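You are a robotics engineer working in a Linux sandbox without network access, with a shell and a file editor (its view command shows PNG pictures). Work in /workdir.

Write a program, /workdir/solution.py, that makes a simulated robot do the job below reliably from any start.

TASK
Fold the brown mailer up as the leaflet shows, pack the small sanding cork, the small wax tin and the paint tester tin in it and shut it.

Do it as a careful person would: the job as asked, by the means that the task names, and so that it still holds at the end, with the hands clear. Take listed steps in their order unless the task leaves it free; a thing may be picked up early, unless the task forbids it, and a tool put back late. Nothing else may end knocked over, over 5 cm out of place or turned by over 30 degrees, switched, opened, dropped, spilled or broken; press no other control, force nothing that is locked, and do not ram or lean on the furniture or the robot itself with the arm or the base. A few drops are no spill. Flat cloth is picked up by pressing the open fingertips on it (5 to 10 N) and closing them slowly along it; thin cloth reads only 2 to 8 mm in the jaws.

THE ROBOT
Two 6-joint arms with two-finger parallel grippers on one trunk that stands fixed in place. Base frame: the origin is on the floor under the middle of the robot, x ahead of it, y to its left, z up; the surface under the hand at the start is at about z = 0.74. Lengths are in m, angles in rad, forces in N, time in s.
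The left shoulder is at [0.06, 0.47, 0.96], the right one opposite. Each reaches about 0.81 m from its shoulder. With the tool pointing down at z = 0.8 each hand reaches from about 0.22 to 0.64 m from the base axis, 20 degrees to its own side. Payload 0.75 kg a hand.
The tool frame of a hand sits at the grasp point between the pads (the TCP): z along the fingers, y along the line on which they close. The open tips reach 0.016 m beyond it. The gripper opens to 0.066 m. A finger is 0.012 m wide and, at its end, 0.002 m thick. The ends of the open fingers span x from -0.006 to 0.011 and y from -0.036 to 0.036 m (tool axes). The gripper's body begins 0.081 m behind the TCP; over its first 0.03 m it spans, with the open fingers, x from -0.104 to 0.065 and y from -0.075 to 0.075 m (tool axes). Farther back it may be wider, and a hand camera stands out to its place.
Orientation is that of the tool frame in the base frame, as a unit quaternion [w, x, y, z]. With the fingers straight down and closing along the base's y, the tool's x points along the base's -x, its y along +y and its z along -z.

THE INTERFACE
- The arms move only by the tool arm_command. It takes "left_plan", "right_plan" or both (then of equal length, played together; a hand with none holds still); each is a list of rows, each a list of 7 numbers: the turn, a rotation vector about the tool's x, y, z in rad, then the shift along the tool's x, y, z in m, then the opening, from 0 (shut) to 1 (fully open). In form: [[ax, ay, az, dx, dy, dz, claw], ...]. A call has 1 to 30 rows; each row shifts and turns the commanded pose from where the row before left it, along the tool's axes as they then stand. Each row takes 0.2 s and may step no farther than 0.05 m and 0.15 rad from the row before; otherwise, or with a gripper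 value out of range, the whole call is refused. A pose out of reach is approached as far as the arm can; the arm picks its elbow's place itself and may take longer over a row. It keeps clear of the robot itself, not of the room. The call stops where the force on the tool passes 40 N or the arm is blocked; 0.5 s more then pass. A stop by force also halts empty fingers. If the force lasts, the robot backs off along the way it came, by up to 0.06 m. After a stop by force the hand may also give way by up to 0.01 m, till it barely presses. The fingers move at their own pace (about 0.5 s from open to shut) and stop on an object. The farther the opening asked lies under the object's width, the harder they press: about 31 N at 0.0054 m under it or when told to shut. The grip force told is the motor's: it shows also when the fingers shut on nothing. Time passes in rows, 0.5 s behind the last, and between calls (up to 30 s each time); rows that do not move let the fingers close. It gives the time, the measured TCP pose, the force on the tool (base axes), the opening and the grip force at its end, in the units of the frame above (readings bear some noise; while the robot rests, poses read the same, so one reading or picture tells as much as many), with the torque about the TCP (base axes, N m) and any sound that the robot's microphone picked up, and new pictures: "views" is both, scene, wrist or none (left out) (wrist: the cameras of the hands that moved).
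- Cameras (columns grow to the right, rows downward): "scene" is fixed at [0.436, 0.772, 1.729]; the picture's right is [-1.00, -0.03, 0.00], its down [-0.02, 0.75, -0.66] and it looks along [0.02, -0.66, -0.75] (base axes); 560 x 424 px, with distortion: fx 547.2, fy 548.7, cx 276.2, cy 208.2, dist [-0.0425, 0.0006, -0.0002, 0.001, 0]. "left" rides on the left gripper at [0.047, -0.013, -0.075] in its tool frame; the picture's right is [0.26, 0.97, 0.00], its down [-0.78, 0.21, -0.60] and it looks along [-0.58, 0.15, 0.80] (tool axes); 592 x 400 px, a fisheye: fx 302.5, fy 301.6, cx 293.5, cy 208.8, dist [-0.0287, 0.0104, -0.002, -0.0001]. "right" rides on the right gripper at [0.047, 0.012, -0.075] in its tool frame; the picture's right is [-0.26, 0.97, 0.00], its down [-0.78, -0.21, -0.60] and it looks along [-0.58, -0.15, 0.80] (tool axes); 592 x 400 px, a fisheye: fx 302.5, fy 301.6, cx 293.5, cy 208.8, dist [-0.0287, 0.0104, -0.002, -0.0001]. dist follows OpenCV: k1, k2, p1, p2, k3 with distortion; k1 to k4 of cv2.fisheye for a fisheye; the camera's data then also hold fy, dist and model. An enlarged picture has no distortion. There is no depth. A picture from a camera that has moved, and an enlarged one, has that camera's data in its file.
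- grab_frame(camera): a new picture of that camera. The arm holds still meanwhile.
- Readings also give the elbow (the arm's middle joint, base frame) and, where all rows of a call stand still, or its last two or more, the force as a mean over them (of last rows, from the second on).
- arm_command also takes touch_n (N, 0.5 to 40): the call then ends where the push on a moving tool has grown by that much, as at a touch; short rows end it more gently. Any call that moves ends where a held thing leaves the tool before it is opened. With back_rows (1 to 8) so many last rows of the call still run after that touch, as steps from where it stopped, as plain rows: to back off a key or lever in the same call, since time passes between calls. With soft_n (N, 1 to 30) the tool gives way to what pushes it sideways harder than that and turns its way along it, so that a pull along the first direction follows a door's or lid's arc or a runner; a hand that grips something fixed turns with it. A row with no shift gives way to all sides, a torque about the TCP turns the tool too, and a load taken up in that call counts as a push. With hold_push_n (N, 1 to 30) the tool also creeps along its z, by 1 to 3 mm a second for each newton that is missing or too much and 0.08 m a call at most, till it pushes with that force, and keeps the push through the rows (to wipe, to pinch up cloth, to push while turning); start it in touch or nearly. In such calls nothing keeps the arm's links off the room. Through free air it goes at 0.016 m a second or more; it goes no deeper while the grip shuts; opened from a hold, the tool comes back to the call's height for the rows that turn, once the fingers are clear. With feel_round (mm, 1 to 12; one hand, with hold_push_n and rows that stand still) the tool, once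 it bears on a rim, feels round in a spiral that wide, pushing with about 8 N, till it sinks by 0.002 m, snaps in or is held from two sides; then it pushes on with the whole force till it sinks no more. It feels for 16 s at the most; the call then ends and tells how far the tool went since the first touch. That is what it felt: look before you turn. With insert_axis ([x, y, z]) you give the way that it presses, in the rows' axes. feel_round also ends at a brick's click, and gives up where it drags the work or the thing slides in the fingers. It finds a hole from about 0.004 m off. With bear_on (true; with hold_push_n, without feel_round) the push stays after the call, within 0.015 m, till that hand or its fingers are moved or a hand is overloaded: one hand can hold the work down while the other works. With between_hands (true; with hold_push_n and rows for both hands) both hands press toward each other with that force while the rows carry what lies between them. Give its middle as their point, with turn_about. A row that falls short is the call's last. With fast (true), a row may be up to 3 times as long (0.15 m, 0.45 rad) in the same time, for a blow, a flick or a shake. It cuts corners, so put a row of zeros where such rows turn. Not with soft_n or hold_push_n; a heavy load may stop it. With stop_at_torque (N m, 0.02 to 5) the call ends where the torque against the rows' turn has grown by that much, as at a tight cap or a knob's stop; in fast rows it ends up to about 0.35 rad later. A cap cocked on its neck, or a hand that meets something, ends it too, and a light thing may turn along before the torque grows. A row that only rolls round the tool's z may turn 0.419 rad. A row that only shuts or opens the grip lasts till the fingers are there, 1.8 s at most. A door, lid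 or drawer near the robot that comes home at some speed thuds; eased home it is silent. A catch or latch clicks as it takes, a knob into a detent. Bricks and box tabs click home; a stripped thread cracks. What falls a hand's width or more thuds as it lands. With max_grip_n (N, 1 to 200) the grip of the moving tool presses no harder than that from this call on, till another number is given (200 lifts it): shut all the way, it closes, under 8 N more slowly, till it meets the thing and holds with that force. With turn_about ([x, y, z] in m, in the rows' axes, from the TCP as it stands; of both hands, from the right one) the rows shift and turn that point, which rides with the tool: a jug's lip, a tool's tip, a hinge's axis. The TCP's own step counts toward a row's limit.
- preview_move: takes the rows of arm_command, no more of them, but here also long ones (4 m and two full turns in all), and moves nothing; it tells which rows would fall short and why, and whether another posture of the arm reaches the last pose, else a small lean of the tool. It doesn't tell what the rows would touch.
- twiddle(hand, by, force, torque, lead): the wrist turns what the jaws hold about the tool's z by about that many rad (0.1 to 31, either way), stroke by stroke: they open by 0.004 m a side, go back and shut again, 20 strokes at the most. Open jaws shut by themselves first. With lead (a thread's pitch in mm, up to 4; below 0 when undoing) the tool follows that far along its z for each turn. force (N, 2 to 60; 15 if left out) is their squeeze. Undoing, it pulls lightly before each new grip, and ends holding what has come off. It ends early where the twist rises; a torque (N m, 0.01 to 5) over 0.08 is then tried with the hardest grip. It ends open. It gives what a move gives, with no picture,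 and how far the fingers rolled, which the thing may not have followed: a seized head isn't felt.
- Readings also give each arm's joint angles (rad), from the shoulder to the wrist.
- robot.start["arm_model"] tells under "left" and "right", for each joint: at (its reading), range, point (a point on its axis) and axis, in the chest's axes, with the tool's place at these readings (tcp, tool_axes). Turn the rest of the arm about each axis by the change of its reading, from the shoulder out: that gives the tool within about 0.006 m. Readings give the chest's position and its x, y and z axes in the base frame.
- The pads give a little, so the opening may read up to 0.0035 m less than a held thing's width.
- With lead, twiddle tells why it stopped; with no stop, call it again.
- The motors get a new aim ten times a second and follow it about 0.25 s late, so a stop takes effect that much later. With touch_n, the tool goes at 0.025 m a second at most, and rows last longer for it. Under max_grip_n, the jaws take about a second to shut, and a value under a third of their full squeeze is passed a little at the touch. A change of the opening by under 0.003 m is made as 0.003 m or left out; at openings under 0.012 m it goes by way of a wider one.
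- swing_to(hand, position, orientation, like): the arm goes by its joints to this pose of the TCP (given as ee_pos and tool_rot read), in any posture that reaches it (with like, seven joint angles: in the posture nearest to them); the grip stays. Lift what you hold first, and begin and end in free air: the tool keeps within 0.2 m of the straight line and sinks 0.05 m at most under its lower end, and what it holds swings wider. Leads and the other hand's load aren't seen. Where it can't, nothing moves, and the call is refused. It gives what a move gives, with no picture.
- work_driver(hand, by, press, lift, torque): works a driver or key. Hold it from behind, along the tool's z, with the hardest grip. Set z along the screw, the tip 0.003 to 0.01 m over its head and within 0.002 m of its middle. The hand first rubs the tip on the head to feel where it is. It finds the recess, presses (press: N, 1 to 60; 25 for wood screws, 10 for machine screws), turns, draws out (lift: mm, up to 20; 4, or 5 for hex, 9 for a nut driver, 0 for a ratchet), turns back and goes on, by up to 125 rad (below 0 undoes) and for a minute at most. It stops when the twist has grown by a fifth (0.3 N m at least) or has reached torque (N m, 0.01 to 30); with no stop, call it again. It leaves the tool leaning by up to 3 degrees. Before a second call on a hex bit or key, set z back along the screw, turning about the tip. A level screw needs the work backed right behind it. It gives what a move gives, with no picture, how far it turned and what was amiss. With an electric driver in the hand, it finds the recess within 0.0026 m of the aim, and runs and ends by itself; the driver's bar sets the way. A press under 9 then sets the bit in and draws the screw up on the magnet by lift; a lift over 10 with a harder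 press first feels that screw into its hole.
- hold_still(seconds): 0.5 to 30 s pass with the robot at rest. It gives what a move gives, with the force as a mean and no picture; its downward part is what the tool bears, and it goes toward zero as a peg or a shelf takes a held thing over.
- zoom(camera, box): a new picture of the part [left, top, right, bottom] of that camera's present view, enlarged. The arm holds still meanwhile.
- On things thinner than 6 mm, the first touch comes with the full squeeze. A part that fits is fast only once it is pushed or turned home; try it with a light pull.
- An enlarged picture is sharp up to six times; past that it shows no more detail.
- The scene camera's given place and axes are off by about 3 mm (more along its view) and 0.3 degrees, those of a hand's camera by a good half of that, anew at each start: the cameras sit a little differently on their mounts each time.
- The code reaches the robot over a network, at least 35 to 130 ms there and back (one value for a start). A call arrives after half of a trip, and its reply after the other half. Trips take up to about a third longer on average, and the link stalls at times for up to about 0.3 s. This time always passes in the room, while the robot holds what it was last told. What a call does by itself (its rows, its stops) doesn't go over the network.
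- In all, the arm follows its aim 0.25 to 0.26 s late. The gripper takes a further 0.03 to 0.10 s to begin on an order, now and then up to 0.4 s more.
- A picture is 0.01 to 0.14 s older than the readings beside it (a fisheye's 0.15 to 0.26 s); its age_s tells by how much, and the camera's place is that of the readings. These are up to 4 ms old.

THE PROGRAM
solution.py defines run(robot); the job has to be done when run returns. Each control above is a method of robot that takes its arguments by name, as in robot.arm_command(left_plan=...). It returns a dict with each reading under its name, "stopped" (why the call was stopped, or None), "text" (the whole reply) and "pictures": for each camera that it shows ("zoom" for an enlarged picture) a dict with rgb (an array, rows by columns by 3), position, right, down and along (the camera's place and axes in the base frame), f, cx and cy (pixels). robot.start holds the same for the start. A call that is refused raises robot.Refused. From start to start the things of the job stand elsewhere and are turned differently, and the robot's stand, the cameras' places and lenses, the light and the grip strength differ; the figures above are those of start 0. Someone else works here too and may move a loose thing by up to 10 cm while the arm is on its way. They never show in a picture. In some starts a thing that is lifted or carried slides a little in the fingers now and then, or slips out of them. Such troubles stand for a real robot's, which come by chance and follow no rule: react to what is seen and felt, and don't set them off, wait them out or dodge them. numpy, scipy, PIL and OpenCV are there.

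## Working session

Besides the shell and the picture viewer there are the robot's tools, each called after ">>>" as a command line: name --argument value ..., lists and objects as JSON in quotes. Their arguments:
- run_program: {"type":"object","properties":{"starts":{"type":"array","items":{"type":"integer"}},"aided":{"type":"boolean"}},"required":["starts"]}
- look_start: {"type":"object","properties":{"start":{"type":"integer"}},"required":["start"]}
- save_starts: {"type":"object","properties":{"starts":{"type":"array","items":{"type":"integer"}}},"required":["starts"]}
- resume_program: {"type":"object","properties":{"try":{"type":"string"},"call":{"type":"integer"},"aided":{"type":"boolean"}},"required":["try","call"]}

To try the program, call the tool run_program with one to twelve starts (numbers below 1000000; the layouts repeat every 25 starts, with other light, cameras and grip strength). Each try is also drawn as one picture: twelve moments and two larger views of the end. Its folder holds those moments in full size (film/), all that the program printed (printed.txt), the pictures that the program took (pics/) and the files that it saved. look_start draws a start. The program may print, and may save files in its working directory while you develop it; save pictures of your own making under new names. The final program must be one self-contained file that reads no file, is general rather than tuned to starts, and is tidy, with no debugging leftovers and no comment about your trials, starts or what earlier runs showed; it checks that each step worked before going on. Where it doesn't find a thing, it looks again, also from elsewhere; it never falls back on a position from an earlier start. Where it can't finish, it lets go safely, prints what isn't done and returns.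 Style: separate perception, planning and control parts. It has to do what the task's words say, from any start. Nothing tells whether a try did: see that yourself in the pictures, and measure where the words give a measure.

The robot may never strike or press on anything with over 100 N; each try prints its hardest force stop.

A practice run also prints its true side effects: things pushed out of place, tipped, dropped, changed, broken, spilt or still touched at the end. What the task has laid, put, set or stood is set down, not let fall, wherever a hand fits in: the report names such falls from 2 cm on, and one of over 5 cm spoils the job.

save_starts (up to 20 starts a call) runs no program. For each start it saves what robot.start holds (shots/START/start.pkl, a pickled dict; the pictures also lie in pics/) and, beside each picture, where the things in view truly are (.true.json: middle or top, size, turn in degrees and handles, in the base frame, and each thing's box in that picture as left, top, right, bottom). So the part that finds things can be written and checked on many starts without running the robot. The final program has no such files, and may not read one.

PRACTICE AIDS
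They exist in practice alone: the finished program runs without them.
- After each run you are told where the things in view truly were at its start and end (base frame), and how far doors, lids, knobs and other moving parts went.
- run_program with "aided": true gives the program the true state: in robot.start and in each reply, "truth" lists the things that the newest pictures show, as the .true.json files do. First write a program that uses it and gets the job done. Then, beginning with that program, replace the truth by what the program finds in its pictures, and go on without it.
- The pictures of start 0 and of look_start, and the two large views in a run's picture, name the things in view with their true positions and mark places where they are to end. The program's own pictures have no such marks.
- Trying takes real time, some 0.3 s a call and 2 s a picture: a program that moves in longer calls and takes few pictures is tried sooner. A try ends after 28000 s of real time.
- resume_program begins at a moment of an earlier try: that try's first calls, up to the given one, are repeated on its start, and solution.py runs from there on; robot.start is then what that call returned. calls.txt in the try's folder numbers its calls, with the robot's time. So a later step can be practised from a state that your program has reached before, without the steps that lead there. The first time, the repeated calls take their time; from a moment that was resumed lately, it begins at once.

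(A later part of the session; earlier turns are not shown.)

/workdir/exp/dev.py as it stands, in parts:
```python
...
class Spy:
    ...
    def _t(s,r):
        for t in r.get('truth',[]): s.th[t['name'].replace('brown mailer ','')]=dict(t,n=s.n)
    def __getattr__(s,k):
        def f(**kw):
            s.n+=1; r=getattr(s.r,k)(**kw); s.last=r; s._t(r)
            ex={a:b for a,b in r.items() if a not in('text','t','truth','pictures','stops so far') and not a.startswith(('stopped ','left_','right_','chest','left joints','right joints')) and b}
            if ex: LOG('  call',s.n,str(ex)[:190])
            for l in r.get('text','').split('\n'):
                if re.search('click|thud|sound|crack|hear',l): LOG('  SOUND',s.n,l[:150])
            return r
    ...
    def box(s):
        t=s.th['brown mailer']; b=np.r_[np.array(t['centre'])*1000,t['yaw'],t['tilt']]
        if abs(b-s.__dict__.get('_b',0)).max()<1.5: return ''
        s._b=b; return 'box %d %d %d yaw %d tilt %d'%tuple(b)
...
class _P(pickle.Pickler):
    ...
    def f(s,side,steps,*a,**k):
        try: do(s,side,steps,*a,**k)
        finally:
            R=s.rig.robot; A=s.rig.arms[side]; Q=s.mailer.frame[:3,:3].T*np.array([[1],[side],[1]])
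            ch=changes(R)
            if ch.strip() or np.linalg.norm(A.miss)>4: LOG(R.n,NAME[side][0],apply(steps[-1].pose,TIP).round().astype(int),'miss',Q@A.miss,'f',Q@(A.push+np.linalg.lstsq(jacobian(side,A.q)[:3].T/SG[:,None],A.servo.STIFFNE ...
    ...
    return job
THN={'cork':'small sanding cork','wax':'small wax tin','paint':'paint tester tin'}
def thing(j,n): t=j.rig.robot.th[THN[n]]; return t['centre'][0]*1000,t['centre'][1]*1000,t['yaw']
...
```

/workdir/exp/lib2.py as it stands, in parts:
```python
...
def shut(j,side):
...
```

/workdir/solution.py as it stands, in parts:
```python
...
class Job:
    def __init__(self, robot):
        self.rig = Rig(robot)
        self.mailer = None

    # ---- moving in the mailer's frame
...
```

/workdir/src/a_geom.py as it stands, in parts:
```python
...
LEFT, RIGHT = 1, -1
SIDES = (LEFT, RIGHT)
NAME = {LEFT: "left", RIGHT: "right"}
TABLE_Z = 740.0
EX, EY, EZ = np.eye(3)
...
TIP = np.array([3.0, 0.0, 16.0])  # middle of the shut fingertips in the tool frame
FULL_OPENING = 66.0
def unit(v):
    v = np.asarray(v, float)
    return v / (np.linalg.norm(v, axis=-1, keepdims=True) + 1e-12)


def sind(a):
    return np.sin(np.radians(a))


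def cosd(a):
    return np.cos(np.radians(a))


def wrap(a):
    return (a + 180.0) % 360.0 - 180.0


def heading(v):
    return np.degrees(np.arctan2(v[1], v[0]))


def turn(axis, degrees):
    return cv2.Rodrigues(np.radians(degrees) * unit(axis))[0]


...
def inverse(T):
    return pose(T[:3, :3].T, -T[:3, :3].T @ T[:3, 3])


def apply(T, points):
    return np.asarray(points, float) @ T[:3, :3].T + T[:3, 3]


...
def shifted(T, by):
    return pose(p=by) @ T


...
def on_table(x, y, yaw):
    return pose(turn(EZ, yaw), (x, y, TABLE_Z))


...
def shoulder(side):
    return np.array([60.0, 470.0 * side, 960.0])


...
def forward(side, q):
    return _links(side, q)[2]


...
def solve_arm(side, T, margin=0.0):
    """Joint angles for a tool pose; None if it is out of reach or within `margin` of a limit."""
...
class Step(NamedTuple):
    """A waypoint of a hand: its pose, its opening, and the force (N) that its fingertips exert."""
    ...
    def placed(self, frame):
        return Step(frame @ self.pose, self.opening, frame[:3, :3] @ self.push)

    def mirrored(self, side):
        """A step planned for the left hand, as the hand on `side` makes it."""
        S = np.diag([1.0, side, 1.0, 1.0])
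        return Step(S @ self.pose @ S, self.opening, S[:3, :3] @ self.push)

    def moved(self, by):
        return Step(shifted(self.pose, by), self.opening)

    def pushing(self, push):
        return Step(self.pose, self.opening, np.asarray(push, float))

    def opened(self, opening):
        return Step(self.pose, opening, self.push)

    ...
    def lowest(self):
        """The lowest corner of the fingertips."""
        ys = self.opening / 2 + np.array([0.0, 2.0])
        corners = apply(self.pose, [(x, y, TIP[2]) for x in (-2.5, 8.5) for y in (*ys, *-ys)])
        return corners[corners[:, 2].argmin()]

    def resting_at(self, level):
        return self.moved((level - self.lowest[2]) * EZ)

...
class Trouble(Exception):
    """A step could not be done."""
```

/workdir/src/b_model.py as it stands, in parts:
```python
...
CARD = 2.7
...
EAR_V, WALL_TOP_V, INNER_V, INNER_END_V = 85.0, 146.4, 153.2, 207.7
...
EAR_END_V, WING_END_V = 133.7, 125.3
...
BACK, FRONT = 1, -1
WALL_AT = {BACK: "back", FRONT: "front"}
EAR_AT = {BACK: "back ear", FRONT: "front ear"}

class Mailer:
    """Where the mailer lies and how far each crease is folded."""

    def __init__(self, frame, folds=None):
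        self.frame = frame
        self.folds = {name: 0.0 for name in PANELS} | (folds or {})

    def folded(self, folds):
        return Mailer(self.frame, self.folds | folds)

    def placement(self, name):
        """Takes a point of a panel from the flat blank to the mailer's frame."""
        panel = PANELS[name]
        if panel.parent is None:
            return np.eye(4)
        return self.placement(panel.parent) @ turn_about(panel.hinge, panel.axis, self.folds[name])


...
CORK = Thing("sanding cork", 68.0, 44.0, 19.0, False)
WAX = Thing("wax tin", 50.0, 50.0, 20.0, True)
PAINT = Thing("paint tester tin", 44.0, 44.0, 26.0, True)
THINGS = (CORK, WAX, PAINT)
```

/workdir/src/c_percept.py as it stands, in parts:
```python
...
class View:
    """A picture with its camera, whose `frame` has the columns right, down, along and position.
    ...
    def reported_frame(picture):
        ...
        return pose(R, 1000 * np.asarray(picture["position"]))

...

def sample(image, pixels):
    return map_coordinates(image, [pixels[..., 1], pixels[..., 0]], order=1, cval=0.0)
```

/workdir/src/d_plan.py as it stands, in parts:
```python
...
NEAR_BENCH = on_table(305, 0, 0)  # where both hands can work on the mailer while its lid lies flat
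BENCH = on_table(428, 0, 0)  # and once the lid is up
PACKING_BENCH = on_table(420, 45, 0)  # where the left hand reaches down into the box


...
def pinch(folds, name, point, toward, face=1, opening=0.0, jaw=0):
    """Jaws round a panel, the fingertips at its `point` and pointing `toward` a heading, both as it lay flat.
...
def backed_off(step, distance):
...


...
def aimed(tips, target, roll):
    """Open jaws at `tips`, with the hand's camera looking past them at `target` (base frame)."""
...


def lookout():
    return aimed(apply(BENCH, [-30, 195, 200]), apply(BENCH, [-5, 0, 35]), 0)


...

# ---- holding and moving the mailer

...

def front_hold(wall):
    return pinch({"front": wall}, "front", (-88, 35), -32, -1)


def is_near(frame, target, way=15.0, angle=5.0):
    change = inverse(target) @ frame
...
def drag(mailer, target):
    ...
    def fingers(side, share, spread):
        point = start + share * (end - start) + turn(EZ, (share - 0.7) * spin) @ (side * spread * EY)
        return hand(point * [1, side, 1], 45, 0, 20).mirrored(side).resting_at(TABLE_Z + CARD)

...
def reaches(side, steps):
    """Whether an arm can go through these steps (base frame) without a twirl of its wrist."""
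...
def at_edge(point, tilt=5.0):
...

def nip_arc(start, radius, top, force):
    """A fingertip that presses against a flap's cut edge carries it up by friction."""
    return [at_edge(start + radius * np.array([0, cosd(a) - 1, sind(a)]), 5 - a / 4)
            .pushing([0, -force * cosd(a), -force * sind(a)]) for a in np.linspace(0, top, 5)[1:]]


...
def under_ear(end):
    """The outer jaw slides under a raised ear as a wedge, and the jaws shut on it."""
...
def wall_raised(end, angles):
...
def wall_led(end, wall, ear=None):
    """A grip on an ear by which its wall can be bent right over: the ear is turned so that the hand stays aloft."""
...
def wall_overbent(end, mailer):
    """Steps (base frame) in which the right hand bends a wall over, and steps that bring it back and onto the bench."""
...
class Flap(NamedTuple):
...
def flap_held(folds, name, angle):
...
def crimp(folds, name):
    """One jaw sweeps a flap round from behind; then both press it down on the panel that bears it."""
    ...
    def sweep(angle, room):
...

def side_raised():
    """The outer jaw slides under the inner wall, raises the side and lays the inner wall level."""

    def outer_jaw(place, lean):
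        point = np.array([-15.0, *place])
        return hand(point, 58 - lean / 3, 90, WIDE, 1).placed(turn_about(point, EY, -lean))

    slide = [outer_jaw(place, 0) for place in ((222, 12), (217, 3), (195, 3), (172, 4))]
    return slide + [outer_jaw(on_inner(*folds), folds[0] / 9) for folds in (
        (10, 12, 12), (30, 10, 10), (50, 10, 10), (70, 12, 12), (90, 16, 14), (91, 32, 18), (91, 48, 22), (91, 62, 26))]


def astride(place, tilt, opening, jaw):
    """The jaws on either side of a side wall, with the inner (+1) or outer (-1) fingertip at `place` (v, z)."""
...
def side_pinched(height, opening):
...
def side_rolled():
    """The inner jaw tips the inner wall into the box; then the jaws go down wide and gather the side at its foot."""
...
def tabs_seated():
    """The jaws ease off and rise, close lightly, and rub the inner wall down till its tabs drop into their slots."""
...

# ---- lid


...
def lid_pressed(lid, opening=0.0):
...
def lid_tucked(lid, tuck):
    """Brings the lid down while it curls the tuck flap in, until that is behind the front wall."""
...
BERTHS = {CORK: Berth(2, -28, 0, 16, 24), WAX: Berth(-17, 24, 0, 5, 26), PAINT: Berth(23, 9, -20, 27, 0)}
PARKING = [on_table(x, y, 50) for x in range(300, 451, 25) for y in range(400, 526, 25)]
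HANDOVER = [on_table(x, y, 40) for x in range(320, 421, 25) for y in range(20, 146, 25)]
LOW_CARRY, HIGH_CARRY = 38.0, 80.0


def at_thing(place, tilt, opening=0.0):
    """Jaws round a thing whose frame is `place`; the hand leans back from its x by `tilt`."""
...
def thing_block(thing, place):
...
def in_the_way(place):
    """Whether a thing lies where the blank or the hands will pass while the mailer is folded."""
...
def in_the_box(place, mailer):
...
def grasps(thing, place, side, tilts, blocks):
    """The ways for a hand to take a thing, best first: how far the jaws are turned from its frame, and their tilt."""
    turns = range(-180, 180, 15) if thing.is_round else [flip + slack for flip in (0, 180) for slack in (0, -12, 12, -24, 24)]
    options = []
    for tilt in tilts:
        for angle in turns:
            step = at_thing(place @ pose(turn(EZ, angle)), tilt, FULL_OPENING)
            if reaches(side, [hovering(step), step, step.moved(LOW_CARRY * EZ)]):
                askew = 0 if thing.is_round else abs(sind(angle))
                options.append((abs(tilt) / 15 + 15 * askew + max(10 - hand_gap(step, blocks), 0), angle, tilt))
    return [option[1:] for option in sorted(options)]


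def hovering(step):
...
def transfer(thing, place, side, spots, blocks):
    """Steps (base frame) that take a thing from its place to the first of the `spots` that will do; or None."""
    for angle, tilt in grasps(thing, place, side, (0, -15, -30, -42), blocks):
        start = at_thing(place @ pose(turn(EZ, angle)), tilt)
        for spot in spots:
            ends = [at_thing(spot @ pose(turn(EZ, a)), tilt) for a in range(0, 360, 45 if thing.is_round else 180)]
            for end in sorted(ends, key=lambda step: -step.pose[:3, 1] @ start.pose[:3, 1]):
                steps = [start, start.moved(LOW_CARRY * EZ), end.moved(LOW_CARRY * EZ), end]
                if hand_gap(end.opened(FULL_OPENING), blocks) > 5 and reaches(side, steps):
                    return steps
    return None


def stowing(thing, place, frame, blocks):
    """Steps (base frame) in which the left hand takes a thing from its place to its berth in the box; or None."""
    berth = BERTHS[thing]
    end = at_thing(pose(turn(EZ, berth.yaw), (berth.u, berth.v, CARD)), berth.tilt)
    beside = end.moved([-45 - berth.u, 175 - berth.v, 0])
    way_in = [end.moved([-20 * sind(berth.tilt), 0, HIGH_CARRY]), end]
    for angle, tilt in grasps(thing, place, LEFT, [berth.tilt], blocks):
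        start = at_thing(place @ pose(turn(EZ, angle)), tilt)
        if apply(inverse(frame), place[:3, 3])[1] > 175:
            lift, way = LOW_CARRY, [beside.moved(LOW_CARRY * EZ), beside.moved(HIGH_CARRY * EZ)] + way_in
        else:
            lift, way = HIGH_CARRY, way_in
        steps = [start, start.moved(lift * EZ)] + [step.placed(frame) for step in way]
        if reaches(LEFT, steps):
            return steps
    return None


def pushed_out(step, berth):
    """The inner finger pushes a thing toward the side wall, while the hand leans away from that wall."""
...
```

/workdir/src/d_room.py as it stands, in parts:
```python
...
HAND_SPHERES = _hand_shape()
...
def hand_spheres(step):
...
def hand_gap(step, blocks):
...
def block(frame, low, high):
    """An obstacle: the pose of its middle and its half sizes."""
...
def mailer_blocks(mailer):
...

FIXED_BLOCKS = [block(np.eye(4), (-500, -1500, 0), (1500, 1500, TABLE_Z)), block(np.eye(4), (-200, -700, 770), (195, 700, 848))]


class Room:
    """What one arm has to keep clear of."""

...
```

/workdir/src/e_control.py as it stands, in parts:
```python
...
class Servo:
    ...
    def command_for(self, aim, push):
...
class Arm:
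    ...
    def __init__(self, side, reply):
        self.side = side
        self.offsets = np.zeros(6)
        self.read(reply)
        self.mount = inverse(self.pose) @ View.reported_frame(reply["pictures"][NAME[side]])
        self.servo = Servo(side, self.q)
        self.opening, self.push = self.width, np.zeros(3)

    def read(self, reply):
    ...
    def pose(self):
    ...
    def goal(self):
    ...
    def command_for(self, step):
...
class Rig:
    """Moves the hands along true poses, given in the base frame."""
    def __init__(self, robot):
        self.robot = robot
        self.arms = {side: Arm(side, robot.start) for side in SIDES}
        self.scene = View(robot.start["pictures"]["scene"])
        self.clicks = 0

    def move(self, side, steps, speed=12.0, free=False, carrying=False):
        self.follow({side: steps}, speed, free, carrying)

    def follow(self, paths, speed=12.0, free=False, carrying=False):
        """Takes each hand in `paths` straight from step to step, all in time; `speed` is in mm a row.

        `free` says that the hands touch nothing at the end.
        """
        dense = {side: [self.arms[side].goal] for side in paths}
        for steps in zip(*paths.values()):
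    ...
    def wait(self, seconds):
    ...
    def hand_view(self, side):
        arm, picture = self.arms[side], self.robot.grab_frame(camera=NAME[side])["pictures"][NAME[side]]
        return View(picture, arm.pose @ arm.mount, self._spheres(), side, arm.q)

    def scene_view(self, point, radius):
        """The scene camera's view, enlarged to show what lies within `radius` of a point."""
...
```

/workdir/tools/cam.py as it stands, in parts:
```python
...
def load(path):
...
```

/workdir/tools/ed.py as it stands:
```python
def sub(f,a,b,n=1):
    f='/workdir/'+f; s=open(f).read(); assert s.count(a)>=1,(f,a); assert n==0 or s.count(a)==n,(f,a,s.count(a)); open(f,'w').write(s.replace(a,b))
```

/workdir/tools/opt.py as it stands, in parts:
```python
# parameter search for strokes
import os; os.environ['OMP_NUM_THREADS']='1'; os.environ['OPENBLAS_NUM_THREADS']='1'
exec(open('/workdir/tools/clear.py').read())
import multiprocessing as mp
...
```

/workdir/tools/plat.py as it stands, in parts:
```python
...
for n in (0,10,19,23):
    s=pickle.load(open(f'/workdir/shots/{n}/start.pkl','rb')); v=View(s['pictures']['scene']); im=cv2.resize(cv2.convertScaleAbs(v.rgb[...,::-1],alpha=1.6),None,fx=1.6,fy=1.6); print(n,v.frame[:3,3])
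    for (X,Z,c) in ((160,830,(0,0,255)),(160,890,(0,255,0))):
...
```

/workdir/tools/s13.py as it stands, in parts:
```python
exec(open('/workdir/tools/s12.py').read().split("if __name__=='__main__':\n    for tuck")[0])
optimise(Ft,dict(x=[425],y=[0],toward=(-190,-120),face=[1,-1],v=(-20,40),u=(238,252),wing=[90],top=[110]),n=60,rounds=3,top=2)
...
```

```bash
cd /workdir && cat > src/f_job.py <<'E'
# ======================================================================================
# The job
# ======================================================================================


class Unfinished(Exception):
    """The job has to be given up."""


class Hands:
    """The hands at the table: how they move about the work, hold it, look at it and carry things."""

    def __init__(self, robot):
        self.rig = Rig(robot)
        self.mailer = None
        self.places = {}
        self.holds = {}  # for a hand that holds the mailer, the name of its hold

    def achieve(self, what, done, act, tries=4):
        """Repeats an action until its aim is seen to be reached."""
        for _ in range(tries):
            if done():
                return
            try:
                act()
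            except Trouble as trouble:
                print(f"While trying to {what}: {trouble}.")
                self.let_go()
                self.look(self.mailer.folds)
        if not done():
            raise Unfinished(what)

    # ---- moving; steps are given for the left hand in the mailer's frame

    def in_base(self, side, step):
        return step.mirrored(side).placed(self.mailer.frame)

    def now(self, side):
        arm = self.rig.arms[side]
        return Step(inverse(self.mailer.frame) @ arm.pose, arm.opening).mirrored(side)

    def thing_blocks(self, but=None):
        return [thing_block(thing, place) for thing, place in self.places.items() if thing != but]

    def blocks(self):
        return (mailer_blocks(self.mailer) if self.mailer else []) + self.thing_blocks()

    def do(self, side, steps, speed=12.0, free=False):
        self.rig.move(side, [self.in_base(side, step) for step in steps], speed, free)

    def travel(self, side, step):
        self.release(side)
        self.rig.travel(side, self.in_base(side, step), self.blocks())

    def approach(self, side, step, distance=70.0):
        self.travel(side, backed_off(step, distance).moved(distance / 3 * EZ))
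        self.do(side, [backed_off(step, distance / 2), step], 25, free=True)

    def withdraw(self, side, distance=70.0, opening=None):
        step = self.now(side)
        if opening is not None:
            step = step.opened(opening)
            self.do(side, [step])
        self.do(side, [backed_off(step, distance / 2), backed_off(step, distance).moved(distance / 3 * EZ)], 25, free=True)

    def press(self, side, step):
        """Sets the fingertips down and leaves them pushing. Returns how much higher than planned they rest."""
        self.approach(side, step.moved(10 * EZ))
        self.do(side, [step.moved(EZ), step.pushing(6 * unit(step.push))], 5)
        higher = self.now(side).lowest[2] - step.lowest[2]
        self.do(side, [step.moved(higher * EZ).pushing(step.push)])
        return higher

    # ---- holding

    def hold_down(self, side, hold):
        if self.holds.get(side) != hold.__name__:
            self.release(*SIDES)
            self.press(side, hold())
            self.holds[side] = hold.__name__
            self.look()

    def hold_panel(self, side, name, grip, force, frame=None):
        """Grips a standing panel, takes the mailer to `frame` by it, and bears down on it."""
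        if self.holds.get(side) != name:
            self.release(*SIDES)
            first, last = grip(self.mailer.folds_from(side))
            self.approach(side, first.opened(26))
            self.do(side, [first])
            self.holds[side] = name
            if frame is not None:
                self.mailer = Mailer(frame, self.mailer.folds)
            self.do(side, [last, last.pushing(-force * EZ)], 15)

    def release(self, *sides):
        holding = [side for side in sides if self.holds.pop(side, None)]
        for side in holding:
            self.lift_off(side)
        if holding:
            self.look()

    def lift_off(self, side):
        self.do(side, [self.now(side)])
        step = self.now(side).opened(max(self.rig.arms[side].opening, 26))
        self.do(side, [step, step.moved(6 * EZ)], 6)
        self.withdraw(side)

    def let_go(self):
        """Opens both hands and draws them back from wherever they are."""
        self.holds = {}
        for side, arm in self.rig.arms.items():
            if self.mailer and self.now(side).lowest[2] < 190:
                try:
                    self.withdraw(side, 60, min(arm.width + 16, FULL_OPENING))
                except Trouble as trouble:
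                    print(f"While letting go: {trouble}.")

    # ---- looking

    def views_from(self, lookout):
        """What all cameras show, with the free hands at a lookout."""
        for side in SIDES:
            if side not in self.holds:
                self.rig.travel(side, lookout.mirrored(side), self.blocks())
        self.rig.wait(0.5)
        region = (apply(self.mailer.frame, [20, 0, 50]), 270) if self.mailer else (BENCH[:3, 3], 1000)
        return [self.rig.hand_view(side) for side in SIDES] + [self.rig.scene_view(*region)]

    def view_from(self, side, step):
        self.rig.travel(side, step, self.blocks())
        self.rig.wait(0.5)
        return self.rig.hand_view(side)

    def find_blank(self):
        for lookout in LOOKOUTS:
            frame = find_blank(self.views_from(lookout))
            if frame is not None:
                self.mailer = Mailer(frame)
                return
        raise Unfinished("find the mailer")

    def calibrate(self, extra_height):
        """Learns from views of the flat blank where the joints and the cameras truly are."""
        views = []
        for side in SIDES:
            views += [self.view_from(side, step) for step in calibration_views(side, self.mailer.frame, extra_height)]
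            views += self.views_from(LOOKOUTS[0])[1 if side == RIGHT else 0:][:1 if side == LEFT else 2]
        self.rig.calibration = calibrated(self.rig.calibration, views, self.mailer.frame)
        self.look()

    def look(self, expected=None):
        """Measures the mailer anew; `expected` has the folds that have been worked on."""
        self.mailer = self.mailer.folded(expected or {})
        for lookout in LOOKOUTS:
            seen = fit_mailer(self.views_from(lookout), self.mailer, list(expected or {}))
            if seen is not None:
                self.mailer = seen
                return
        raise Unfinished("make out the mailer")

    def seek(self, things, side):
        """Finds things anew: first from where the hand on `side` stands, then from all over the table."""
        last = self.places.get(things[0], BENCH)[:3, 3]
        stations = [(side, self.rig.arms[side].goal)] + search_views(last)
        for side, step in stations:
            view = self.view_from(side, step)
            found = {thing: find_thing(thing, view, self.mailer, self.places.get(thing)) for thing in things}
            self.places |= {thing: place for thing, place in found.items() if place is not None}
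            things = [thing for thing in things if found[thing] is None]
            if not things:
                return
        raise Unfinished("find the " + " and the ".join(thing.name for thing in things))

    def bare(self, side, spots):
        """The spots on the table at which nothing lies."""
        view = self.view_from(side, looking_down(side, np.mean(spots, axis=0)[:3, 3]))
        return bare_spots(view, spots)

    # ---- carrying

    def carry(self, thing, side, plan):
        """Takes a thing along the steps (base frame) that `plan` makes for its place. Returns the last, with the jaws eased."""
        rig, arm = self.rig, self.rig.arms[side]
        rig.travel(side, hovering(plan(self.places[thing])[0]), self.blocks())
        self.seek([thing], side)
        grip, *way, end = plan(self.places[thing])
        rig.travel(side, hovering(grip), self.blocks())
        rig.move(side, [grip.opened(FULL_OPENING)], 20, free=True)
        rig.move(side, [grip, grip])
        if abs(arm.width - thing.width) > 7:
            raise Trouble(f"the jaws missed the {thing.name}")
        try:
            rig.move(side, way + [end.moved(12 * EZ)], 22, carrying=True)
        except Trouble:
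            if arm.width > thing.width / 2:
                rig.move(side, [arm.goal.resting_at(way[-1].lowest[2]), grip.resting_at(way[-1].lowest[2]), grip], carrying=True)
            raise
        rig.move(side, [end], 6)
        rig.move(side, [end.opened(thing.width + 8)])
        return arm.goal


class Job(Hands):
    def run(self):
        self.find_blank()
        self.calibrate(50)
        self.seek(THINGS, LEFT)
        for thing in sorted(THINGS, key=lambda thing: -self.places[thing][1, 3]):
            self.achieve(f"set the {thing.name} aside", lambda: not in_the_way(self.places[thing]), lambda: self.set_aside(thing), 6)
        self.bring_to(NEAR_BENCH)
        self.calibrate(0)
        for end in (BACK, FRONT):
            self.fold(WALL_AT[end], 74, lambda: self.stand_wall_up(end))
            self.bring_to(BENCH)
        for side in (RIGHT, LEFT):
            self.fold_flaps(side, [(EAR_AT[end], side) for end in (BACK, FRONT)], flap_hold, 80)
        for side in (LEFT, RIGHT):
            self.fold(("outer", side), 82, lambda: self.lock_side(side))
        for thing in THINGS:
            self.achieve(f"pack the {thing.name}", lambda: in_the_box(self.places[thing], self.mailer), lambda: self.pack(thing), 6)
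        self.fold("lid", 84, self.shut_lid)
        print("The mailer is folded, packed and shut.")

    def fold(self, name, least, act, tries=4):
        self.achieve(f"fold the {label(name)}", lambda: self.mailer.folds[name] >= least, act, tries)

    # ---- making room

    def set_aside(self, thing):
        blocks = self.thing_blocks(but=thing)
        side, spots = (LEFT, PARKING) if grasps(thing, self.places[thing], LEFT, REACHING_TILTS, blocks) else (RIGHT, HANDOVER)
        spots = self.bare(side, spots)
        self.rig.travel(-side, ASIDE.mirrored(-side), self.blocks())
        end = self.carry(thing, side, lambda place: transfer(thing, place, side, spots, blocks))
        self.rig.move(side, [backed_off(end, 30), hovering(end)], 20, free=True)
        self.places[thing] = on_table(*apply(end.pose, TIP)[:2], 0)
        self.seek([thing], side)

    def bring_to(self, target):
        move = self.drag if self.mailer.folds["front"] < 45 else self.shift
        self.achieve("bring the mailer into place", lambda: is_near(self.mailer.frame, target), lambda: move(target), 8)

    def drag(self, target):
        self.release(*SIDES)
        paths, frame = drag(self.mailer, target)
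        for side, path in paths.items():
            higher = self.press(side, path[0].placed(inverse(self.mailer.frame)).mirrored(side))
            path[:] = [step.moved(higher * EZ).pushing(step.push) for step in path]
        self.rig.follow(paths, 10)
        self.mailer = Mailer(frame, self.mailer.folds)
        self.holds = dict.fromkeys(paths, "drag")
        self.release(*SIDES)

    def shift(self, target):
        self.release(*SIDES)
        self.hold_panel(LEFT if self.mailer.frame[1, 3] > -30 else RIGHT, "front wall", front_hold, 0, target)
        self.release(*SIDES)

    # ---- folding

    def nip(self, side, u, edge_v, radius, top):
        """Lifts a flap off the table by its cut edge, far enough for the crease to keep some of it."""
        level = self.press(side, at_edge(np.array([u, edge_v + 5, 0])).pushing(-EZ))
        start = np.array([u, edge_v + 1, level])
        butting = at_edge(start)
        self.do(side, [butting.pushing(push) for push in ([0, -2.5, -1], [0, -3, -8], [0, -NIP_FORCE, -6])], 1.5)
        start += (self.now(side).pose - butting.pose)[:3, 3] * [0, 1, 1]
        self.do(side, nip_arc(start, radius, top), 14)
        self.do(side, [self.now(side).moved([0, 15, 10])])
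        self.withdraw(side)

    def nip_ear(self, end):
        self.hold_down(LEFT, floor_hold)
        self.nip(RIGHT, end * 78, EAR_END_V, 49, 36)
        self.look({(EAR_AT[end], RIGHT): 11})

    def raise_wall(self, end):
        ear, top = (EAR_AT[end], RIGHT), 80 if end == BACK else 58
        self.fold(ear, 6, lambda: self.nip_ear(end), 6)
        self.hold_down(LEFT, floor_hold)
        start, *wedge = under_ear(end)
        self.approach(RIGHT, start)
        self.do(RIGHT, wedge, 8)
        self.do(RIGHT, wall_raised(end, np.linspace(0, top, 5)))
        self.do(RIGHT, wall_raised(end, [0.7 * top, kept(top)]))
        self.withdraw(RIGHT, opening=32)
        self.look({WALL_AT[end]: kept(top), ear: 24})

    def stand_wall_up(self, end):
        """Bends a wall far over by one of its ears, so that it springs back to about upright."""
        wall, ear = WALL_AT[end], (EAR_AT[end], RIGHT)
        self.fold(wall, 17, lambda: self.raise_wall(end))
        self.release(*SIDES)
        grip = wall_led(end, self.mailer.folds[wall], self.mailer.folds[ear])
        self.approach(RIGHT, grip.opened(36))
        self.do(RIGHT, [grip])
        over, back = wall_overbent(end, self.mailer)
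        self.rig.move(RIGHT, over)
        self.rig.wait(10)
        self.rig.move(RIGHT, back)
        self.mailer = Mailer(BENCH, self.mailer.folds)
        self.withdraw(RIGHT, 80, 36)
        self.look({wall: 81, ear: 0})

    def turn_flap(self, side, name, hold, top, seconds):
        self.hold_down(-side, hold)
        folds, flap = self.mailer.folds_from(side), as_left(name, side)
        self.approach(side, flap_held(folds, flap, folds[flap]).opened(24))
        self.do(side, [flap_held(folds, flap, folds[flap])])
        self.do(side, [flap_held(folds, flap, angle) for angle in np.linspace(folds[flap], top, 7)])
        self.rig.wait(seconds)
        rest = kept(top, seconds)
        self.do(side, [flap_held(folds, flap, angle) for angle in np.linspace(top, rest, 4)])
        self.withdraw(side, 60, 24)
        self.look({name: rest})

    def crimp_flap(self, side, name, hold):
        self.fold(name, 55, lambda: self.turn_flap(side, name, hold, 122, 6))
        self.hold_down(-side, hold)
        start, *sweep = crimp(self.mailer.folds_from(side), as_left(name, side))
        self.approach(side, start, 40)
        self.do(side, sweep[:5])
        self.do(side, sweep[5:])
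        self.rig.wait(0.8)
        self.do(side, [step.pushing([0, 0, 0]) for step in sweep[-2::-1]] + [start])
        self.withdraw(side, 45)
        self.look({name: 90})

    def fold_flaps(self, side, names, hold, least):
        for name in names:
            self.fold(name, 55, lambda: self.turn_flap(side, name, hold, 122, 6))
        for name in names:
            self.fold(name, least, lambda: self.crimp_flap(side, name, hold))

    def hold_for_side(self, side):
        if self.holds.get(-side) != "front wall":
            self.hold_panel(-side, "front wall", front_hold, 16, SIDE_BENCH[side])
            self.look({"front": 90})

    def nip_side(self, side):
        self.hold_for_side(side)
        self.nip(side, -10, INNER_END_V, 58, 46)
        self.look({("top", side): 6, ("inner", side): 6})

    def raise_side(self, side):
        self.achieve(f"lift the {NAME[side]} side", lambda: side_lift(self.mailer, side) > 6, lambda: self.nip_side(side), 6)
        self.hold_for_side(side)
        start, *steps = side_raised()
        self.approach(side, start)
        self.do(side, steps[:3], 8)
        self.do(side, steps[3:])
        self.rig.wait(4)
        self.do(side, steps[9:4:-1])
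        self.withdraw(side)
        self.look({("outer", side): 46, ("top", side): 25, ("inner", side): 10})

    def lock_side(self, side):
        """Rolls a side over the ears and seats its tabs."""
        self.fold(("outer", side), 28, lambda: self.raise_side(side))
        if self.mailer.folds["outer", -side] > 80:
            self.hold_for_side(side)
        else:
            self.hold_panel(-side, "back ear", back_ear_hold, 8)
            self.look({"back": 87})
        steps = side_rolled()
        self.travel(side, steps[0].moved([0, 35, 5]))
        clicks = self.rig.clicks
        self.do(side, steps[:9])
        self.do(side, steps[9:13])
        self.do(side, steps[13:])
        easing, rubbing = tabs_seated()
        for _ in range(7):
            self.do(side, easing)
            if self.rig.clicks >= clicks + 2:
                break
            self.do(side, rubbing, 2)
        self.do(side, side_released(), 15, free=True)
        self.withdraw(side)
        self.look({(name, side): angle for name, angle in (("outer", 90), ("top", 83), ("inner", 97))})

    # ---- packing and shutting

    def pack(self, thing):
        self.release(*SIDES)
        self.bring_to(PACKING_BENCH)
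        self.rig.travel(RIGHT, ASIDE.mirrored(RIGHT), self.blocks())
        frame, blocks = self.mailer.frame, self.thing_blocks(but=thing) + mailer_blocks(self.mailer)
        end = self.carry(thing, LEFT, lambda place: stowing(thing, place, frame, blocks))
        step = pushed_out(end.placed(inverse(frame)), BERTHS[thing])
        self.do(LEFT, [step], 4)
        self.do(LEFT, [backed_off(step, 40), backed_off(step, 85)], 15, free=True)
        self.places[thing] = shifted(frame, CARD * EZ)
        self.seek([thing], LEFT)
        self.look()

    def shut_lid(self):
        for side in (RIGHT, LEFT):
            self.fold_flaps(side, [("wing", side)], rim_hold, 86)
        self.fold("tuck", 42, lambda: self.turn_flap(LEFT, "tuck", rim_hold, 95, 10))
        self.hold_down(RIGHT, rim_hold)
        start, *steps = lid_tucked(self.mailer.folds["lid"], self.mailer.folds["tuck"])
        self.travel(LEFT, start.moved([40, 20, 30]))
        self.do(LEFT, [start.moved([10, 0, 8])], free=True)
        self.do(LEFT, [start] + steps, 6)
        self.do(LEFT, [lid_pressed(angle) for angle in (80, 85, 90)] + [lid_pressed(90).pushing(-8 * EZ)] * 2, 4)
        self.rig.wait(10)
        self.do(LEFT, [lid_pressed(angle) for angle in (85, 75, 60)], 5)
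        self.withdraw(LEFT)
        self.mailer = self.mailer.folded({"lid": 90, "tuck": 90})
        self.lift_off(RIGHT)
        self.holds = {}
        self.rig.wait(5)
        self.look({"lid": 90, "tuck": 90})


def run(robot):
    job = Job(robot)
    try:
        job.run()
    except (Unfinished, Trouble, robot.Refused) as reason:
        job.let_go()
        print(f"The job is not done: I could not {reason}." if isinstance(reason, Unfinished) else f"The job is not done: {reason}.")
E
cat > /tmp/e.py <<'E'
exec(open('/workdir/tools/ed.py').read())
sub('src/b_model.py','''class Mailer:
''','''def label(name):
    return name if isinstance(name, str) else f"{NAME[name[1]]} {name[0]}"


def as_left(name, side):
    """What a panel is to the left hand, if it is `name` to the hand on `side`."""
    return name if isinstance(name, str) else (name[0], name[1] * side)


def kept(angle, seconds=1.0):
    """About where a crease comes to rest after it has been held at `angle`."""
    return np.interp(seconds, [1, 6, 20], [0.52, 0.62, 0.655]) * (angle - 12.5)


class Mailer:
''')
sub('src/b_model.py','''    def placement(self, name):''','''    def folds_from(self, side):
        return {as_left(name, side): angle for name, angle in self.folds.items()}

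    def placement(self, name):''')
s=open('/workdir/src/d_plan.py').read()
a=s.index('def lookout():'); b=s.index('# ---- holding and moving')
s=s[:a]+'''LOOKOUTS = [aimed(apply(BENCH, tips), apply(BENCH, [-5, 0, 35]), 0) for tips in ((-30, 195, 200), (-90, 215, 230), (20, 260, 240))]
ASIDE = aimed(apply(BENCH, [-70, 340, 200]), apply(BENCH, [0, 200, 0]), 0)


def calibration_views(side, frame, extra_height):
    """Looks at the blank from postures that differ in every joint."""
    target = apply(frame, [50, 0, 0]) * [1, side, 1]
    origin = np.array([0, max(target[1] * 0.7, -70), TABLE_Z + extra_height])
    views = (((430, 230, 100), 0), ((440, 120, 130), -85), ((370, 30, 150), -40), ((290, 60, 140), 30), ((330, 190, 110), 85))
    steps = [aimed(origin + tips, target, roll).mirrored(side) for tips, roll in views]
    return [step for step in steps if reaches(side, [step, step])]


def looking_down(side, point):
    way = (shoulder(side) - point) * [1, 1, 0]
    tips = point + unit(way) * np.interp(np.linalg.norm(way), [300, 700], [30, 200]) + 170 * EZ
    return aimed(tips * [1, side, 1], point * [1, side, 1], 0).mirrored(side)


def search_views(near):
    """Sides and steps from which the hands see all of the table in reach; the nearest first."""
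    points = [np.array([x, y, TABLE_Z]) for x, y in ((450, 130), (330, 200), (560, 200), (380, 430), (500, -60), (330, -80), (420, -280))]
    points.sort(key=lambda point: np.linalg.norm(point - near))
    return [(side, looking_down(side, point)) for point in points for side in SIDES if side * point[1] > 0]


'''+s[b:]
open('/workdir/src/d_plan.py','w').write(s)
sub('src/d_plan.py','''def front_hold(wall):
    return pinch({"front": wall}, "front", (-88, 35), -32, -1)
''','''def front_hold(folds):
    """A grip on the front wall: as it is taken, and with the wall set upright."""
    return [pinch({"front": wall}, "front", (-88, 35), -32, -1) for wall in (folds["front"], 90)]


def back_ear_hold(folds):
    """A grip on a back ear that keeps the back wall from leaning out under the lid's weight."""
    ear = "back ear", LEFT
    return [flap_held(folds | {"back": wall}, ear, folds[ear]) for wall in (folds["back"], 87)]
''')
sub('src/d_plan.py','''PACKING_BENCH = on_table(420, 45, 0)  # where the left hand reaches down into the box
''','''SIDE_BENCH = {side: on_table(425, -33 * side, 0) for side in SIDES}
PACKING_BENCH = on_table(420, 42, 0)  # where the left hand reaches down into the box
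NIP_FORCE = 7.0
''')
sub('src/d_plan.py','def nip_arc(start, radius, top, force):','def nip_arc(start, radius, top):')
sub('src/d_plan.py','.pushing([0, -force * cosd(a), -force * sind(a)])','.pushing([0, -NIP_FORCE * cosd(a), -NIP_FORCE * sind(a)])')
sub('src/d_plan.py','.mirrored(side).resting_at(TABLE_Z + CARD)','.mirrored(side).resting_at(TABLE_Z + CARD).pushing(-6 * EZ)')
sub('src/d_plan.py','''def side_raised():''','''def side_lift(mailer, side):
    """How high the free edge of a side stands."""
    return apply(mailer.placement(("inner", side)), [0, side * INNER_END_V, 0])[2]


def side_raised():''')
sub('src/d_plan.py','''# ---- lid
''','''def side_released():
    return [side_pinched(15, 10).opened(22), astride((83, 76), 0, 0, 1).opened(22)]


# ---- lid
''')
sub('src/d_plan.py','''LOW_CARRY, HIGH_CARRY = 38.0, 80.0
''','''LOW_CARRY, HIGH_CARRY = 38.0, 80.0
REACHING_TILTS = (0, -15, -30, -42)
''')
sub('src/d_plan.py','(0, -15, -30, -42), blocks)','REACHING_TILTS, blocks)')
sub('src/d_plan.py','''                    return steps
    return None''','''                    return steps
    raise Trouble(f"there is no way to move the {thing.name}")''')
sub('src/d_plan.py','''            return steps
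    return None''','''            return steps
    raise Trouble(f"the {thing.name} cannot be taken to the box from where it lies")''')
sub('src/d_plan.py','that will do; or None.','that will do.'); sub('src/d_plan.py','in the box; or None.','in the box.')
sub('src/d_plan.py','''                options.append((abs(tilt) / 15 + 15 * askew + max(10 - hand_gap(step, blocks), 0), angle, tilt))''',
'''                twist = 0.3 * abs(wrap(heading(step.pose[:3, 0]) - 50)) / 180
                options.append((abs(tilt) / 15 + 15 * askew + twist + max(10 - hand_gap(step, blocks), 0), angle, tilt))''')
sub('src/d_room.py','''FIXED_BLOCKS = [block(np.eye(4), (-500, -1500, 0), (1500, 1500, TABLE_Z)), block(np.eye(4), (-200, -700, 770), (195, 700, 848))]''',
'''FIXED_BLOCKS = [
    block(np.eye(4), (-500, -1500, 0), (1500, 1500, TABLE_Z)),  # the table
    block(np.eye(4), (-200, -700, 770), (195, 700, 848)),  # the robot's own stand
    block(np.eye(4), (660, -1500, 0), (1500, 1500, TABLE_Z + 300)),  # whatever stands at the back of the table
]''')
# calibration object
sub('src/c_percept.py','''def sample(image''','''class Calibration(NamedTuple):
    """For each side the errors of the joint readings and the camera's pose on the hand; and the scene camera's pose."""

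    offsets: dict
    mounts: dict
    scene: np.ndarray

    def camera(self, side, q):
        return self.scene if side is None else forward(side, q + self.offsets[side]) @ self.mounts[side]


def sample(image''')
sub('src/e_control.py','''        self.mount = inverse(self.pose) @ View.reported_frame(reply["pictures"][NAME[side]])
''','')
sub('src/e_control.py','''        self.scene = View(robot.start["pictures"]["scene"])
        self.clicks = 0
''','''        self.clicks = 0
        pictures = robot.start["pictures"]
        self.scene = View(pictures["scene"])
        mounts = {side: inverse(arm.pose) @ View.reported_frame(pictures[NAME[side]]) for side, arm in self.arms.items()}
        self.calibration = Calibration({side: np.zeros(6) for side in SIDES}, mounts, self.scene.frame)

    def calibrate(self, calibration):
        self.calibration, self.scene.frame = calibration, calibration.scene
        for side, arm in self.arms.items():
            arm.offsets = calibration.offsets[side]
''')
sub('src/e_control.py','arm.pose @ arm.mount,','self.calibration.camera(side, arm.q),')
sub('src/f_job.py','''        views = []
        for side in SIDES:
            views += [self.view_from(side, step) for step in calibration_views(side, self.mailer.frame, extra_height)]
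            views += self.views_from(LOOKOUTS[0])[1 if side == RIGHT else 0:][:1 if side == LEFT else 2]
        self.rig.calibration = calibrated(self.rig.calibration, views, self.mailer.frame)
''','''        views = self.views_from(LOOKOUTS[0])
        for side in SIDES:
            self.rig.travel(-side, ASIDE.mirrored(-side), self.blocks())
            views += [self.view_from(side, step) for step in calibration_views(side, self.mailer.frame, extra_height)]
        self.rig.calibrate(self.calibrator.refined(views, self.mailer.frame))
''')
sub('src/f_job.py','''        self.mailer = None
''','''        self.calibrator = Calibrator(self.rig.calibration)
        self.mailer = None
''')
E
python3 /tmp/e.py; tail -c 400 src/e_control.py; echo ----; tail -c 300 src/c_percept.py; echo ---; head -5 src/d_plan.py src/e_control.py
```

```text
) - 1]
                return self._play({side: steps[reached:] for side, steps in rest.items()}, False, carrying)
        if free and "out of reach" not in reply["text"]:
            for arm in arms:
                arm.servo.learn(arm.q)

    def _read(self, reply):
        self.clicks += str(reply.get("heard")).count("click")
        for arm in self.arms.values():
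            arm.read(reply)


----
 dict
    mounts: dict
    scene: np.ndarray

    def camera(self, side, q):
        return self.scene if side is None else forward(side, q + self.offsets[side]) @ self.mounts[side]


def sample(image, pixels):
    return map_coordinates(image, [pixels[..., 1], pixels[..., 0]], order=1, cval=0.0)


---
==> src/d_plan.py <==
# ======================================================================================
# Planning. Strokes are lists of steps for the left hand in the mailer's frame; the right hand
# mirrors them. `end` is BACK or FRONT.
# ======================================================================================


==> src/e_control.py <==
# ======================================================================================
# Control
# ======================================================================================
```

```bash
cd /workdir && cat > tools/dry.py <<'E'
# kinematic dry run of the whole job: python3 tools/dry.py [full] starts...
import os; os.environ['OMP_NUM_THREADS']='1'; os.environ['OPENBLAS_NUM_THREADS']='1'
import sys,pickle,json,time,traceback
exec(open('/workdir/tools/clear.py').read())
THN={CORK:'small sanding cork',WAX:'small wax tin',PAINT:'paint tester tin'}
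def truth(n):
    T={}
    for c in ('left','right','scene'):
        for t in json.load(open(f'/workdir/shots/{n}/pics/000_{c}.true.json'))['things']: T[t['name']]=t
    t=T['brown mailer']; M=on_table(t['centre'][0]*1000,t['centre'][1]*1000,t['yaw']+90)
    P={k:on_table(T[v]['centre'][0]*1000,T[v]['centre'][1]*1000,T[v]['yaw']-90) if v in T else on_table(450,150,0) for k,v in THN.items()}
    return M,P
class Stop(Exception): pass
class Fake:
    Refused=ValueError
    def __init__(s,n): s.start=pickle.load(open(f'/workdir/shots/{n}/start.pkl','rb'))
class Calibrator:
    def __init__(s,c): s.c=c
    def refined(s,v,f): S['cal'].append(len(v)); return s.c
def _play(self,paths,free,carrying):
    j=S['job']; who=[f.name for f in traceback.extract_stack() if f.filename=='<string>' and f.name not in('<lambda>','achieve','fold','run','do','move','follow')]
    S['t']+=.5+.2*len(list(paths.values())[0])
    for side,steps in paths.items():
        a=self.arms[side]
        for st in steps:
            q0=a.q; a.command_for(st); a.q=a.servo.aim; a.width=st.opening
            if a.q[4]<.22 or abs(a.q-q0).max()>.45 or solve_arm(side,st.pose,.04) is None: S['warn'].add(f"{'/'.join(who[-3:])}:{'LR'[side<0]}"+(' q5' if a.q[4]<.22 else ' jump' if abs(a.q-q0).max()>.45 else ' limit'))
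            for th,p in S['P'].items():
                if st.opening<th.width and th not in S['held'] and np.linalg.norm(apply(st.pose,TIP)-p[:3,3])<14: S['held'][th]=(side,inverse(st.pose)@p)
                if S['held'].get(th,(0,))[0]==side:
                    if st.opening>th.width: del S['held'][th]; S['log'].append(f"{th.name[0]}{'LR'[side<0]}{np.degrees(np.arccos(-st.pose[2,2])):.0f}>{p[:2,3].round().astype(int)}")
                    else: S['P'][th]=st.pose@S['held'][th][1]; a.width=th.width
        if S['full'] and j.mailer: S['frames'].append(('/'.join(who[-3:]),j.mailer,side,steps,self.arms[-side].goal,dict(S['P'])))
    if who[-1]=='drag': S['log'].append(f'drag{len(paths)}')
    if who[-1]=='lock_side': self.clicks+=.3
Rig._play=_play; Rig.wait=lambda s,t:S.__setitem__('t',S['t']+t+.5); Rig.hand_view=Rig.scene_view=lambda *a:S.__setitem__('pics',S['pics']+1)
find_blank=lambda v:S['M']; fit_mailer=lambda v,m,l:m; find_thing=lambda t,*a:S['P'][t]
bare_spots=lambda v,spots:[s for s in spots if all(np.linalg.norm(s[:3,3]-p[:3,3])>75 for p in S['P'].values())]
def dry(n,full):
    global S
    M,P=truth(n); S=dict(M=M,P=P,held={},t=0,pics=0,log=[],warn=set(),cal=[],full=full,frames=[]); t0=time.time()
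    j=S['job']=Job(Fake(n))
    if not full:
        def stop(*a): raise Stop
        j.stand_wall_up=stop
    try: j.run()
    except Stop: pass
    except (Unfinished,Trouble) as e: print('FAIL',repr(e))
    print(n,'t%d'%S['t'],'pics',S['pics'],'cpu%d'%(time.time()-t0),S['cal'],*S['log'],*sorted(S['warn']),flush=True)
    return S
if __name__=='__main__':
    for n in sys.argv[1:]:
        if n!='full': dry(int(n),'full' in sys.argv)
E
python3 tools/dry.py full 19
```

```text
The mailer is folded, packed and shut.
19 t974 pics 192 cpu2 [13, 13] sL0>[300 425] pL0>[300 525] wL0>[375 400] drag2 sL16>[427   5] wL5>[408  57] pL27>[448  42] fold_flaps/turn_flap:L jump fold_flaps/turn_flap:R jump shut_lid/travel/travel:L limit stand_wall_up/raise_wall:R jump
```

```bash
cd /workdir && python3 tools/dry.py $(seq 0 24) 2>&1 | cut -c1-260
```

```text
While trying to set the sanding cork aside: there is no way to move the sanding cork.
While trying to set the sanding cork aside: there is no way to move the sanding cork.
While trying to set the sanding cork aside: there is no way to move the sanding cork.
While trying to set the sanding cork aside: there is no way to move the sanding cork.
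While trying to set the sanding cork aside: there is no way to move the sanding cork.
While trying to set the sanding cork aside: there is no way to move the sanding cork.
FAIL Unfinished('set the sanding cork aside')
0 t168 pics 47 cpu0 [13] pL15>[300 400]
1 t204 pics 46 cpu1 [11, 13] pL0>[300 400] wL0>[300 475] sL0>[375 400] drag2
2 t217 pics 47 cpu0 [12, 13] wL0>[300 400] sL0>[300 500] pL0>[375 400] drag2
3 t219 pics 48 cpu0 [13, 13] sL0>[300 400] wL0>[300 500] pL30>[375 425] drag2
4 t242 pics 50 cpu1 [12, 13] wL0>[300 400] pL30>[300 500] sL0>[375 425] drag1 drag2
5 t209 pics 46 cpu1 [11, 13] wL0>[300 400] pL0>[300 475] sL15>[375 425] drag2
6 t213 pics 47 cpu1 [12, 13] sL0>[300 400] pL0>[300 475] wL0>[375 425] drag2
7 t212 pics 47 cpu1 [12, 13] wL0>[300 400] sL0>[300 500] pL0>[375 425] drag2
8 t212 pics 47 cpu1 [12, 13] pL0>[300 400] wL0>[300 475] sL0>[375 400] drag1
9 t241 pics 51 cpu0 [13, 13] sL0>[300 400] wL0>[300 500] pL30>[375 425] drag1 drag2 find_blank/views_from/travel:L limit
10 t199 pics 45 cpu0 [10, 13] wL0>[300 400] pL0>[300 500] sL0>[375 425] drag2
11 t212 pics 47 cpu0 [12, 13] pL0>[300 400] sL0>[300 500] wL0>[375 425] drag2
12 t230 pics 48 cpu0 [13, 13] sL0>[300 400] pL0>[300 500] wL0>[375 425] drag2
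13 t262 pics 54 cpu1 [13, 13] wL0>[300 400] pL0>[300 500] sR42>[320  20] sL0>[375 425] drag1 drag2
14 t244 pics 50 cpu0 [12, 13] wL0>[300 400] pL15>[300 500] sR30>[320  20] sL0>[375 425] drag2
15 t225 pics 48 cpu0 [13, 13] sL0>[300 400] pL0>[300 500] wL0>[375 425] drag2
16 t202 pics 46 cpu0 [11, 13] sL0>[300 400] pL0>[300 500] wL0>[375 425] drag2
17 t208 pics 47 cpu0 [12, 13] wL0>[300 400] pL0>[300 475] sL0>[375 400] drag2
18 t235 pics 51 cpu0 [13, 13] sL0>[300 400] pL15>[300 500] wL0>[375 400] drag1 drag2
19 t225 pics 48 cpu0 [13, 13] sL0>[300 425] pL0>[300 525] wL0>[375 400] drag2
20 t238 pics 51 cpu0 [13, 13] pL0>[300 400] sL0>[300 500] wL15>[375 425] drag1 drag2
21 t254 pics 53 cpu0 [12, 13] pL0>[300 400] wL0>[300 500] sL0>[375 425] drag1 drag2 drag2
22 t213 pics 47 cpu0 [12, 13] sL0>[300 400] wL0>[300 500] pL15>[375 425] drag2
23 t254 pics 52 cpu0 [11, 13] wL0>[300 400] pL0>[300 500] sL30>[375 425] drag2 drag2 drag2
24 t244 pics 52 cpu0 [11, 13] wL0>[300 400] pL0>[300 500] sL0>[375 425] drag1 drag2 drag2
```

```bash
cd /workdir && cat > /tmp/t.py <<'E'
__name__='x'
exec(open('/workdir/tools/dry.py').read())
M,P=truth(0); p=P[CORK]; print(p[:3,3],heading(p[:3,0]))
bl=[thing_block(WAX,P[WAX])]
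for side in SIDES:
    print(side,grasps(CORK,p,side,(0,-15,-30,-42,-50,-55),bl))
    for tilt in (-42,-50):
      for a in (180,192,204):
        s=at_thing(p@pose(turn(EZ,a)),tilt); print(tilt,a,np.linalg.norm(apply(s.pose,[0,0,-199.8])-shoulder(side)).round(),(hand_spheres(s)[:,2]-HAND_SPHERES[:,3])[16:].min()-740)
E
python3 /tmp/t.py
```

```text
[631.  61. 740.] 17.999999999982
1 []
-42 180 630.0 31.977866694744876
-42 192 658.0 31.977866694744876
-42 204 688.0 31.977866694744876
-50 180 623.0 18.027464863987916
-50 192 656.0 18.027464863987916
-50 204 690.0 18.027464863987916
-1 []
-42 180 655.0 31.977866694744876
-42 192 644.0 31.977866694744876
-42 204 639.0 31.977866694744876
-50 180 639.0 18.027464863987916
-50 192 625.0 18.027464863987916
-50 204 620.0 18.027464863987916
```

```bash
cd /workdir && cat > /tmp/t.py <<'E'
__name__='x'
exec(open('/workdir/tools/dry.py').read())
for n in (0,13,14):
  M,P=truth(n); p=P[CORK]; print(n,p[:3,3],heading(p[:3,0]))
  for side in SIDES:
    for tilt in (-30,-42,-52):
      o=[]
      for sl,ln in ((0,0),(12,0),(0,10),(12,10),(18,10),(12,15)):
        o.append(min(np.linalg.norm(apply(at_thing(p@pose(turn(EZ,f+a*sl)@turn(EX,b*ln)),tilt).pose,[0,0,-199.8])-shoulder(side)).round() for f in (0,180) for a in (1,-1) for b in (1,-1)))
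      print(side,tilt,np.array(o))
E
python3 /tmp/t.py
```

```text
0 [631.  61. 740.] 17.999999999982
1 -30 [646. 628. 618. 604. 599. 593.]
1 -42 [630. 605. 605. 584. 576. 574.]
1 -52 [622. 592. 601. 574. 563. 565.]
-1 -30 [686. 678. 671. 670. 672. 667.]
-1 -42 [655. 644. 642. 637. 637. 634.]
-1 -52 [636. 621. 624. 615. 615. 613.]
13 [589. -52. 740.] 12.999999999987
1 -30 [693. 674. 664. 649. 643. 637.]
1 -42 [679. 653. 654. 631. 622. 620.]
1 -52 [673. 641. 651. 622. 610. 613.]
-1 -30 [581. 573. 566. 565. 566. 562.]
-1 -42 [551. 539. 537. 532. 532. 529.]
-1 -52 [532. 517. 520. 511. 510. 509.]
14 [ 576. -106.  740.] -1.9999999999979994
1 -30 [705. 689. 679. 669. 666. 660.]
1 -42 [684. 662. 662. 644. 638. 636.]
1 -52 [672. 645. 653. 630. 621. 623.]
-1 -30 [552. 539. 530. 523. 522. 516.]
-1 -42 [527. 509. 508. 495. 491. 488.]
-1 -52 [513. 490. 496. 478. 472. 473.]
```

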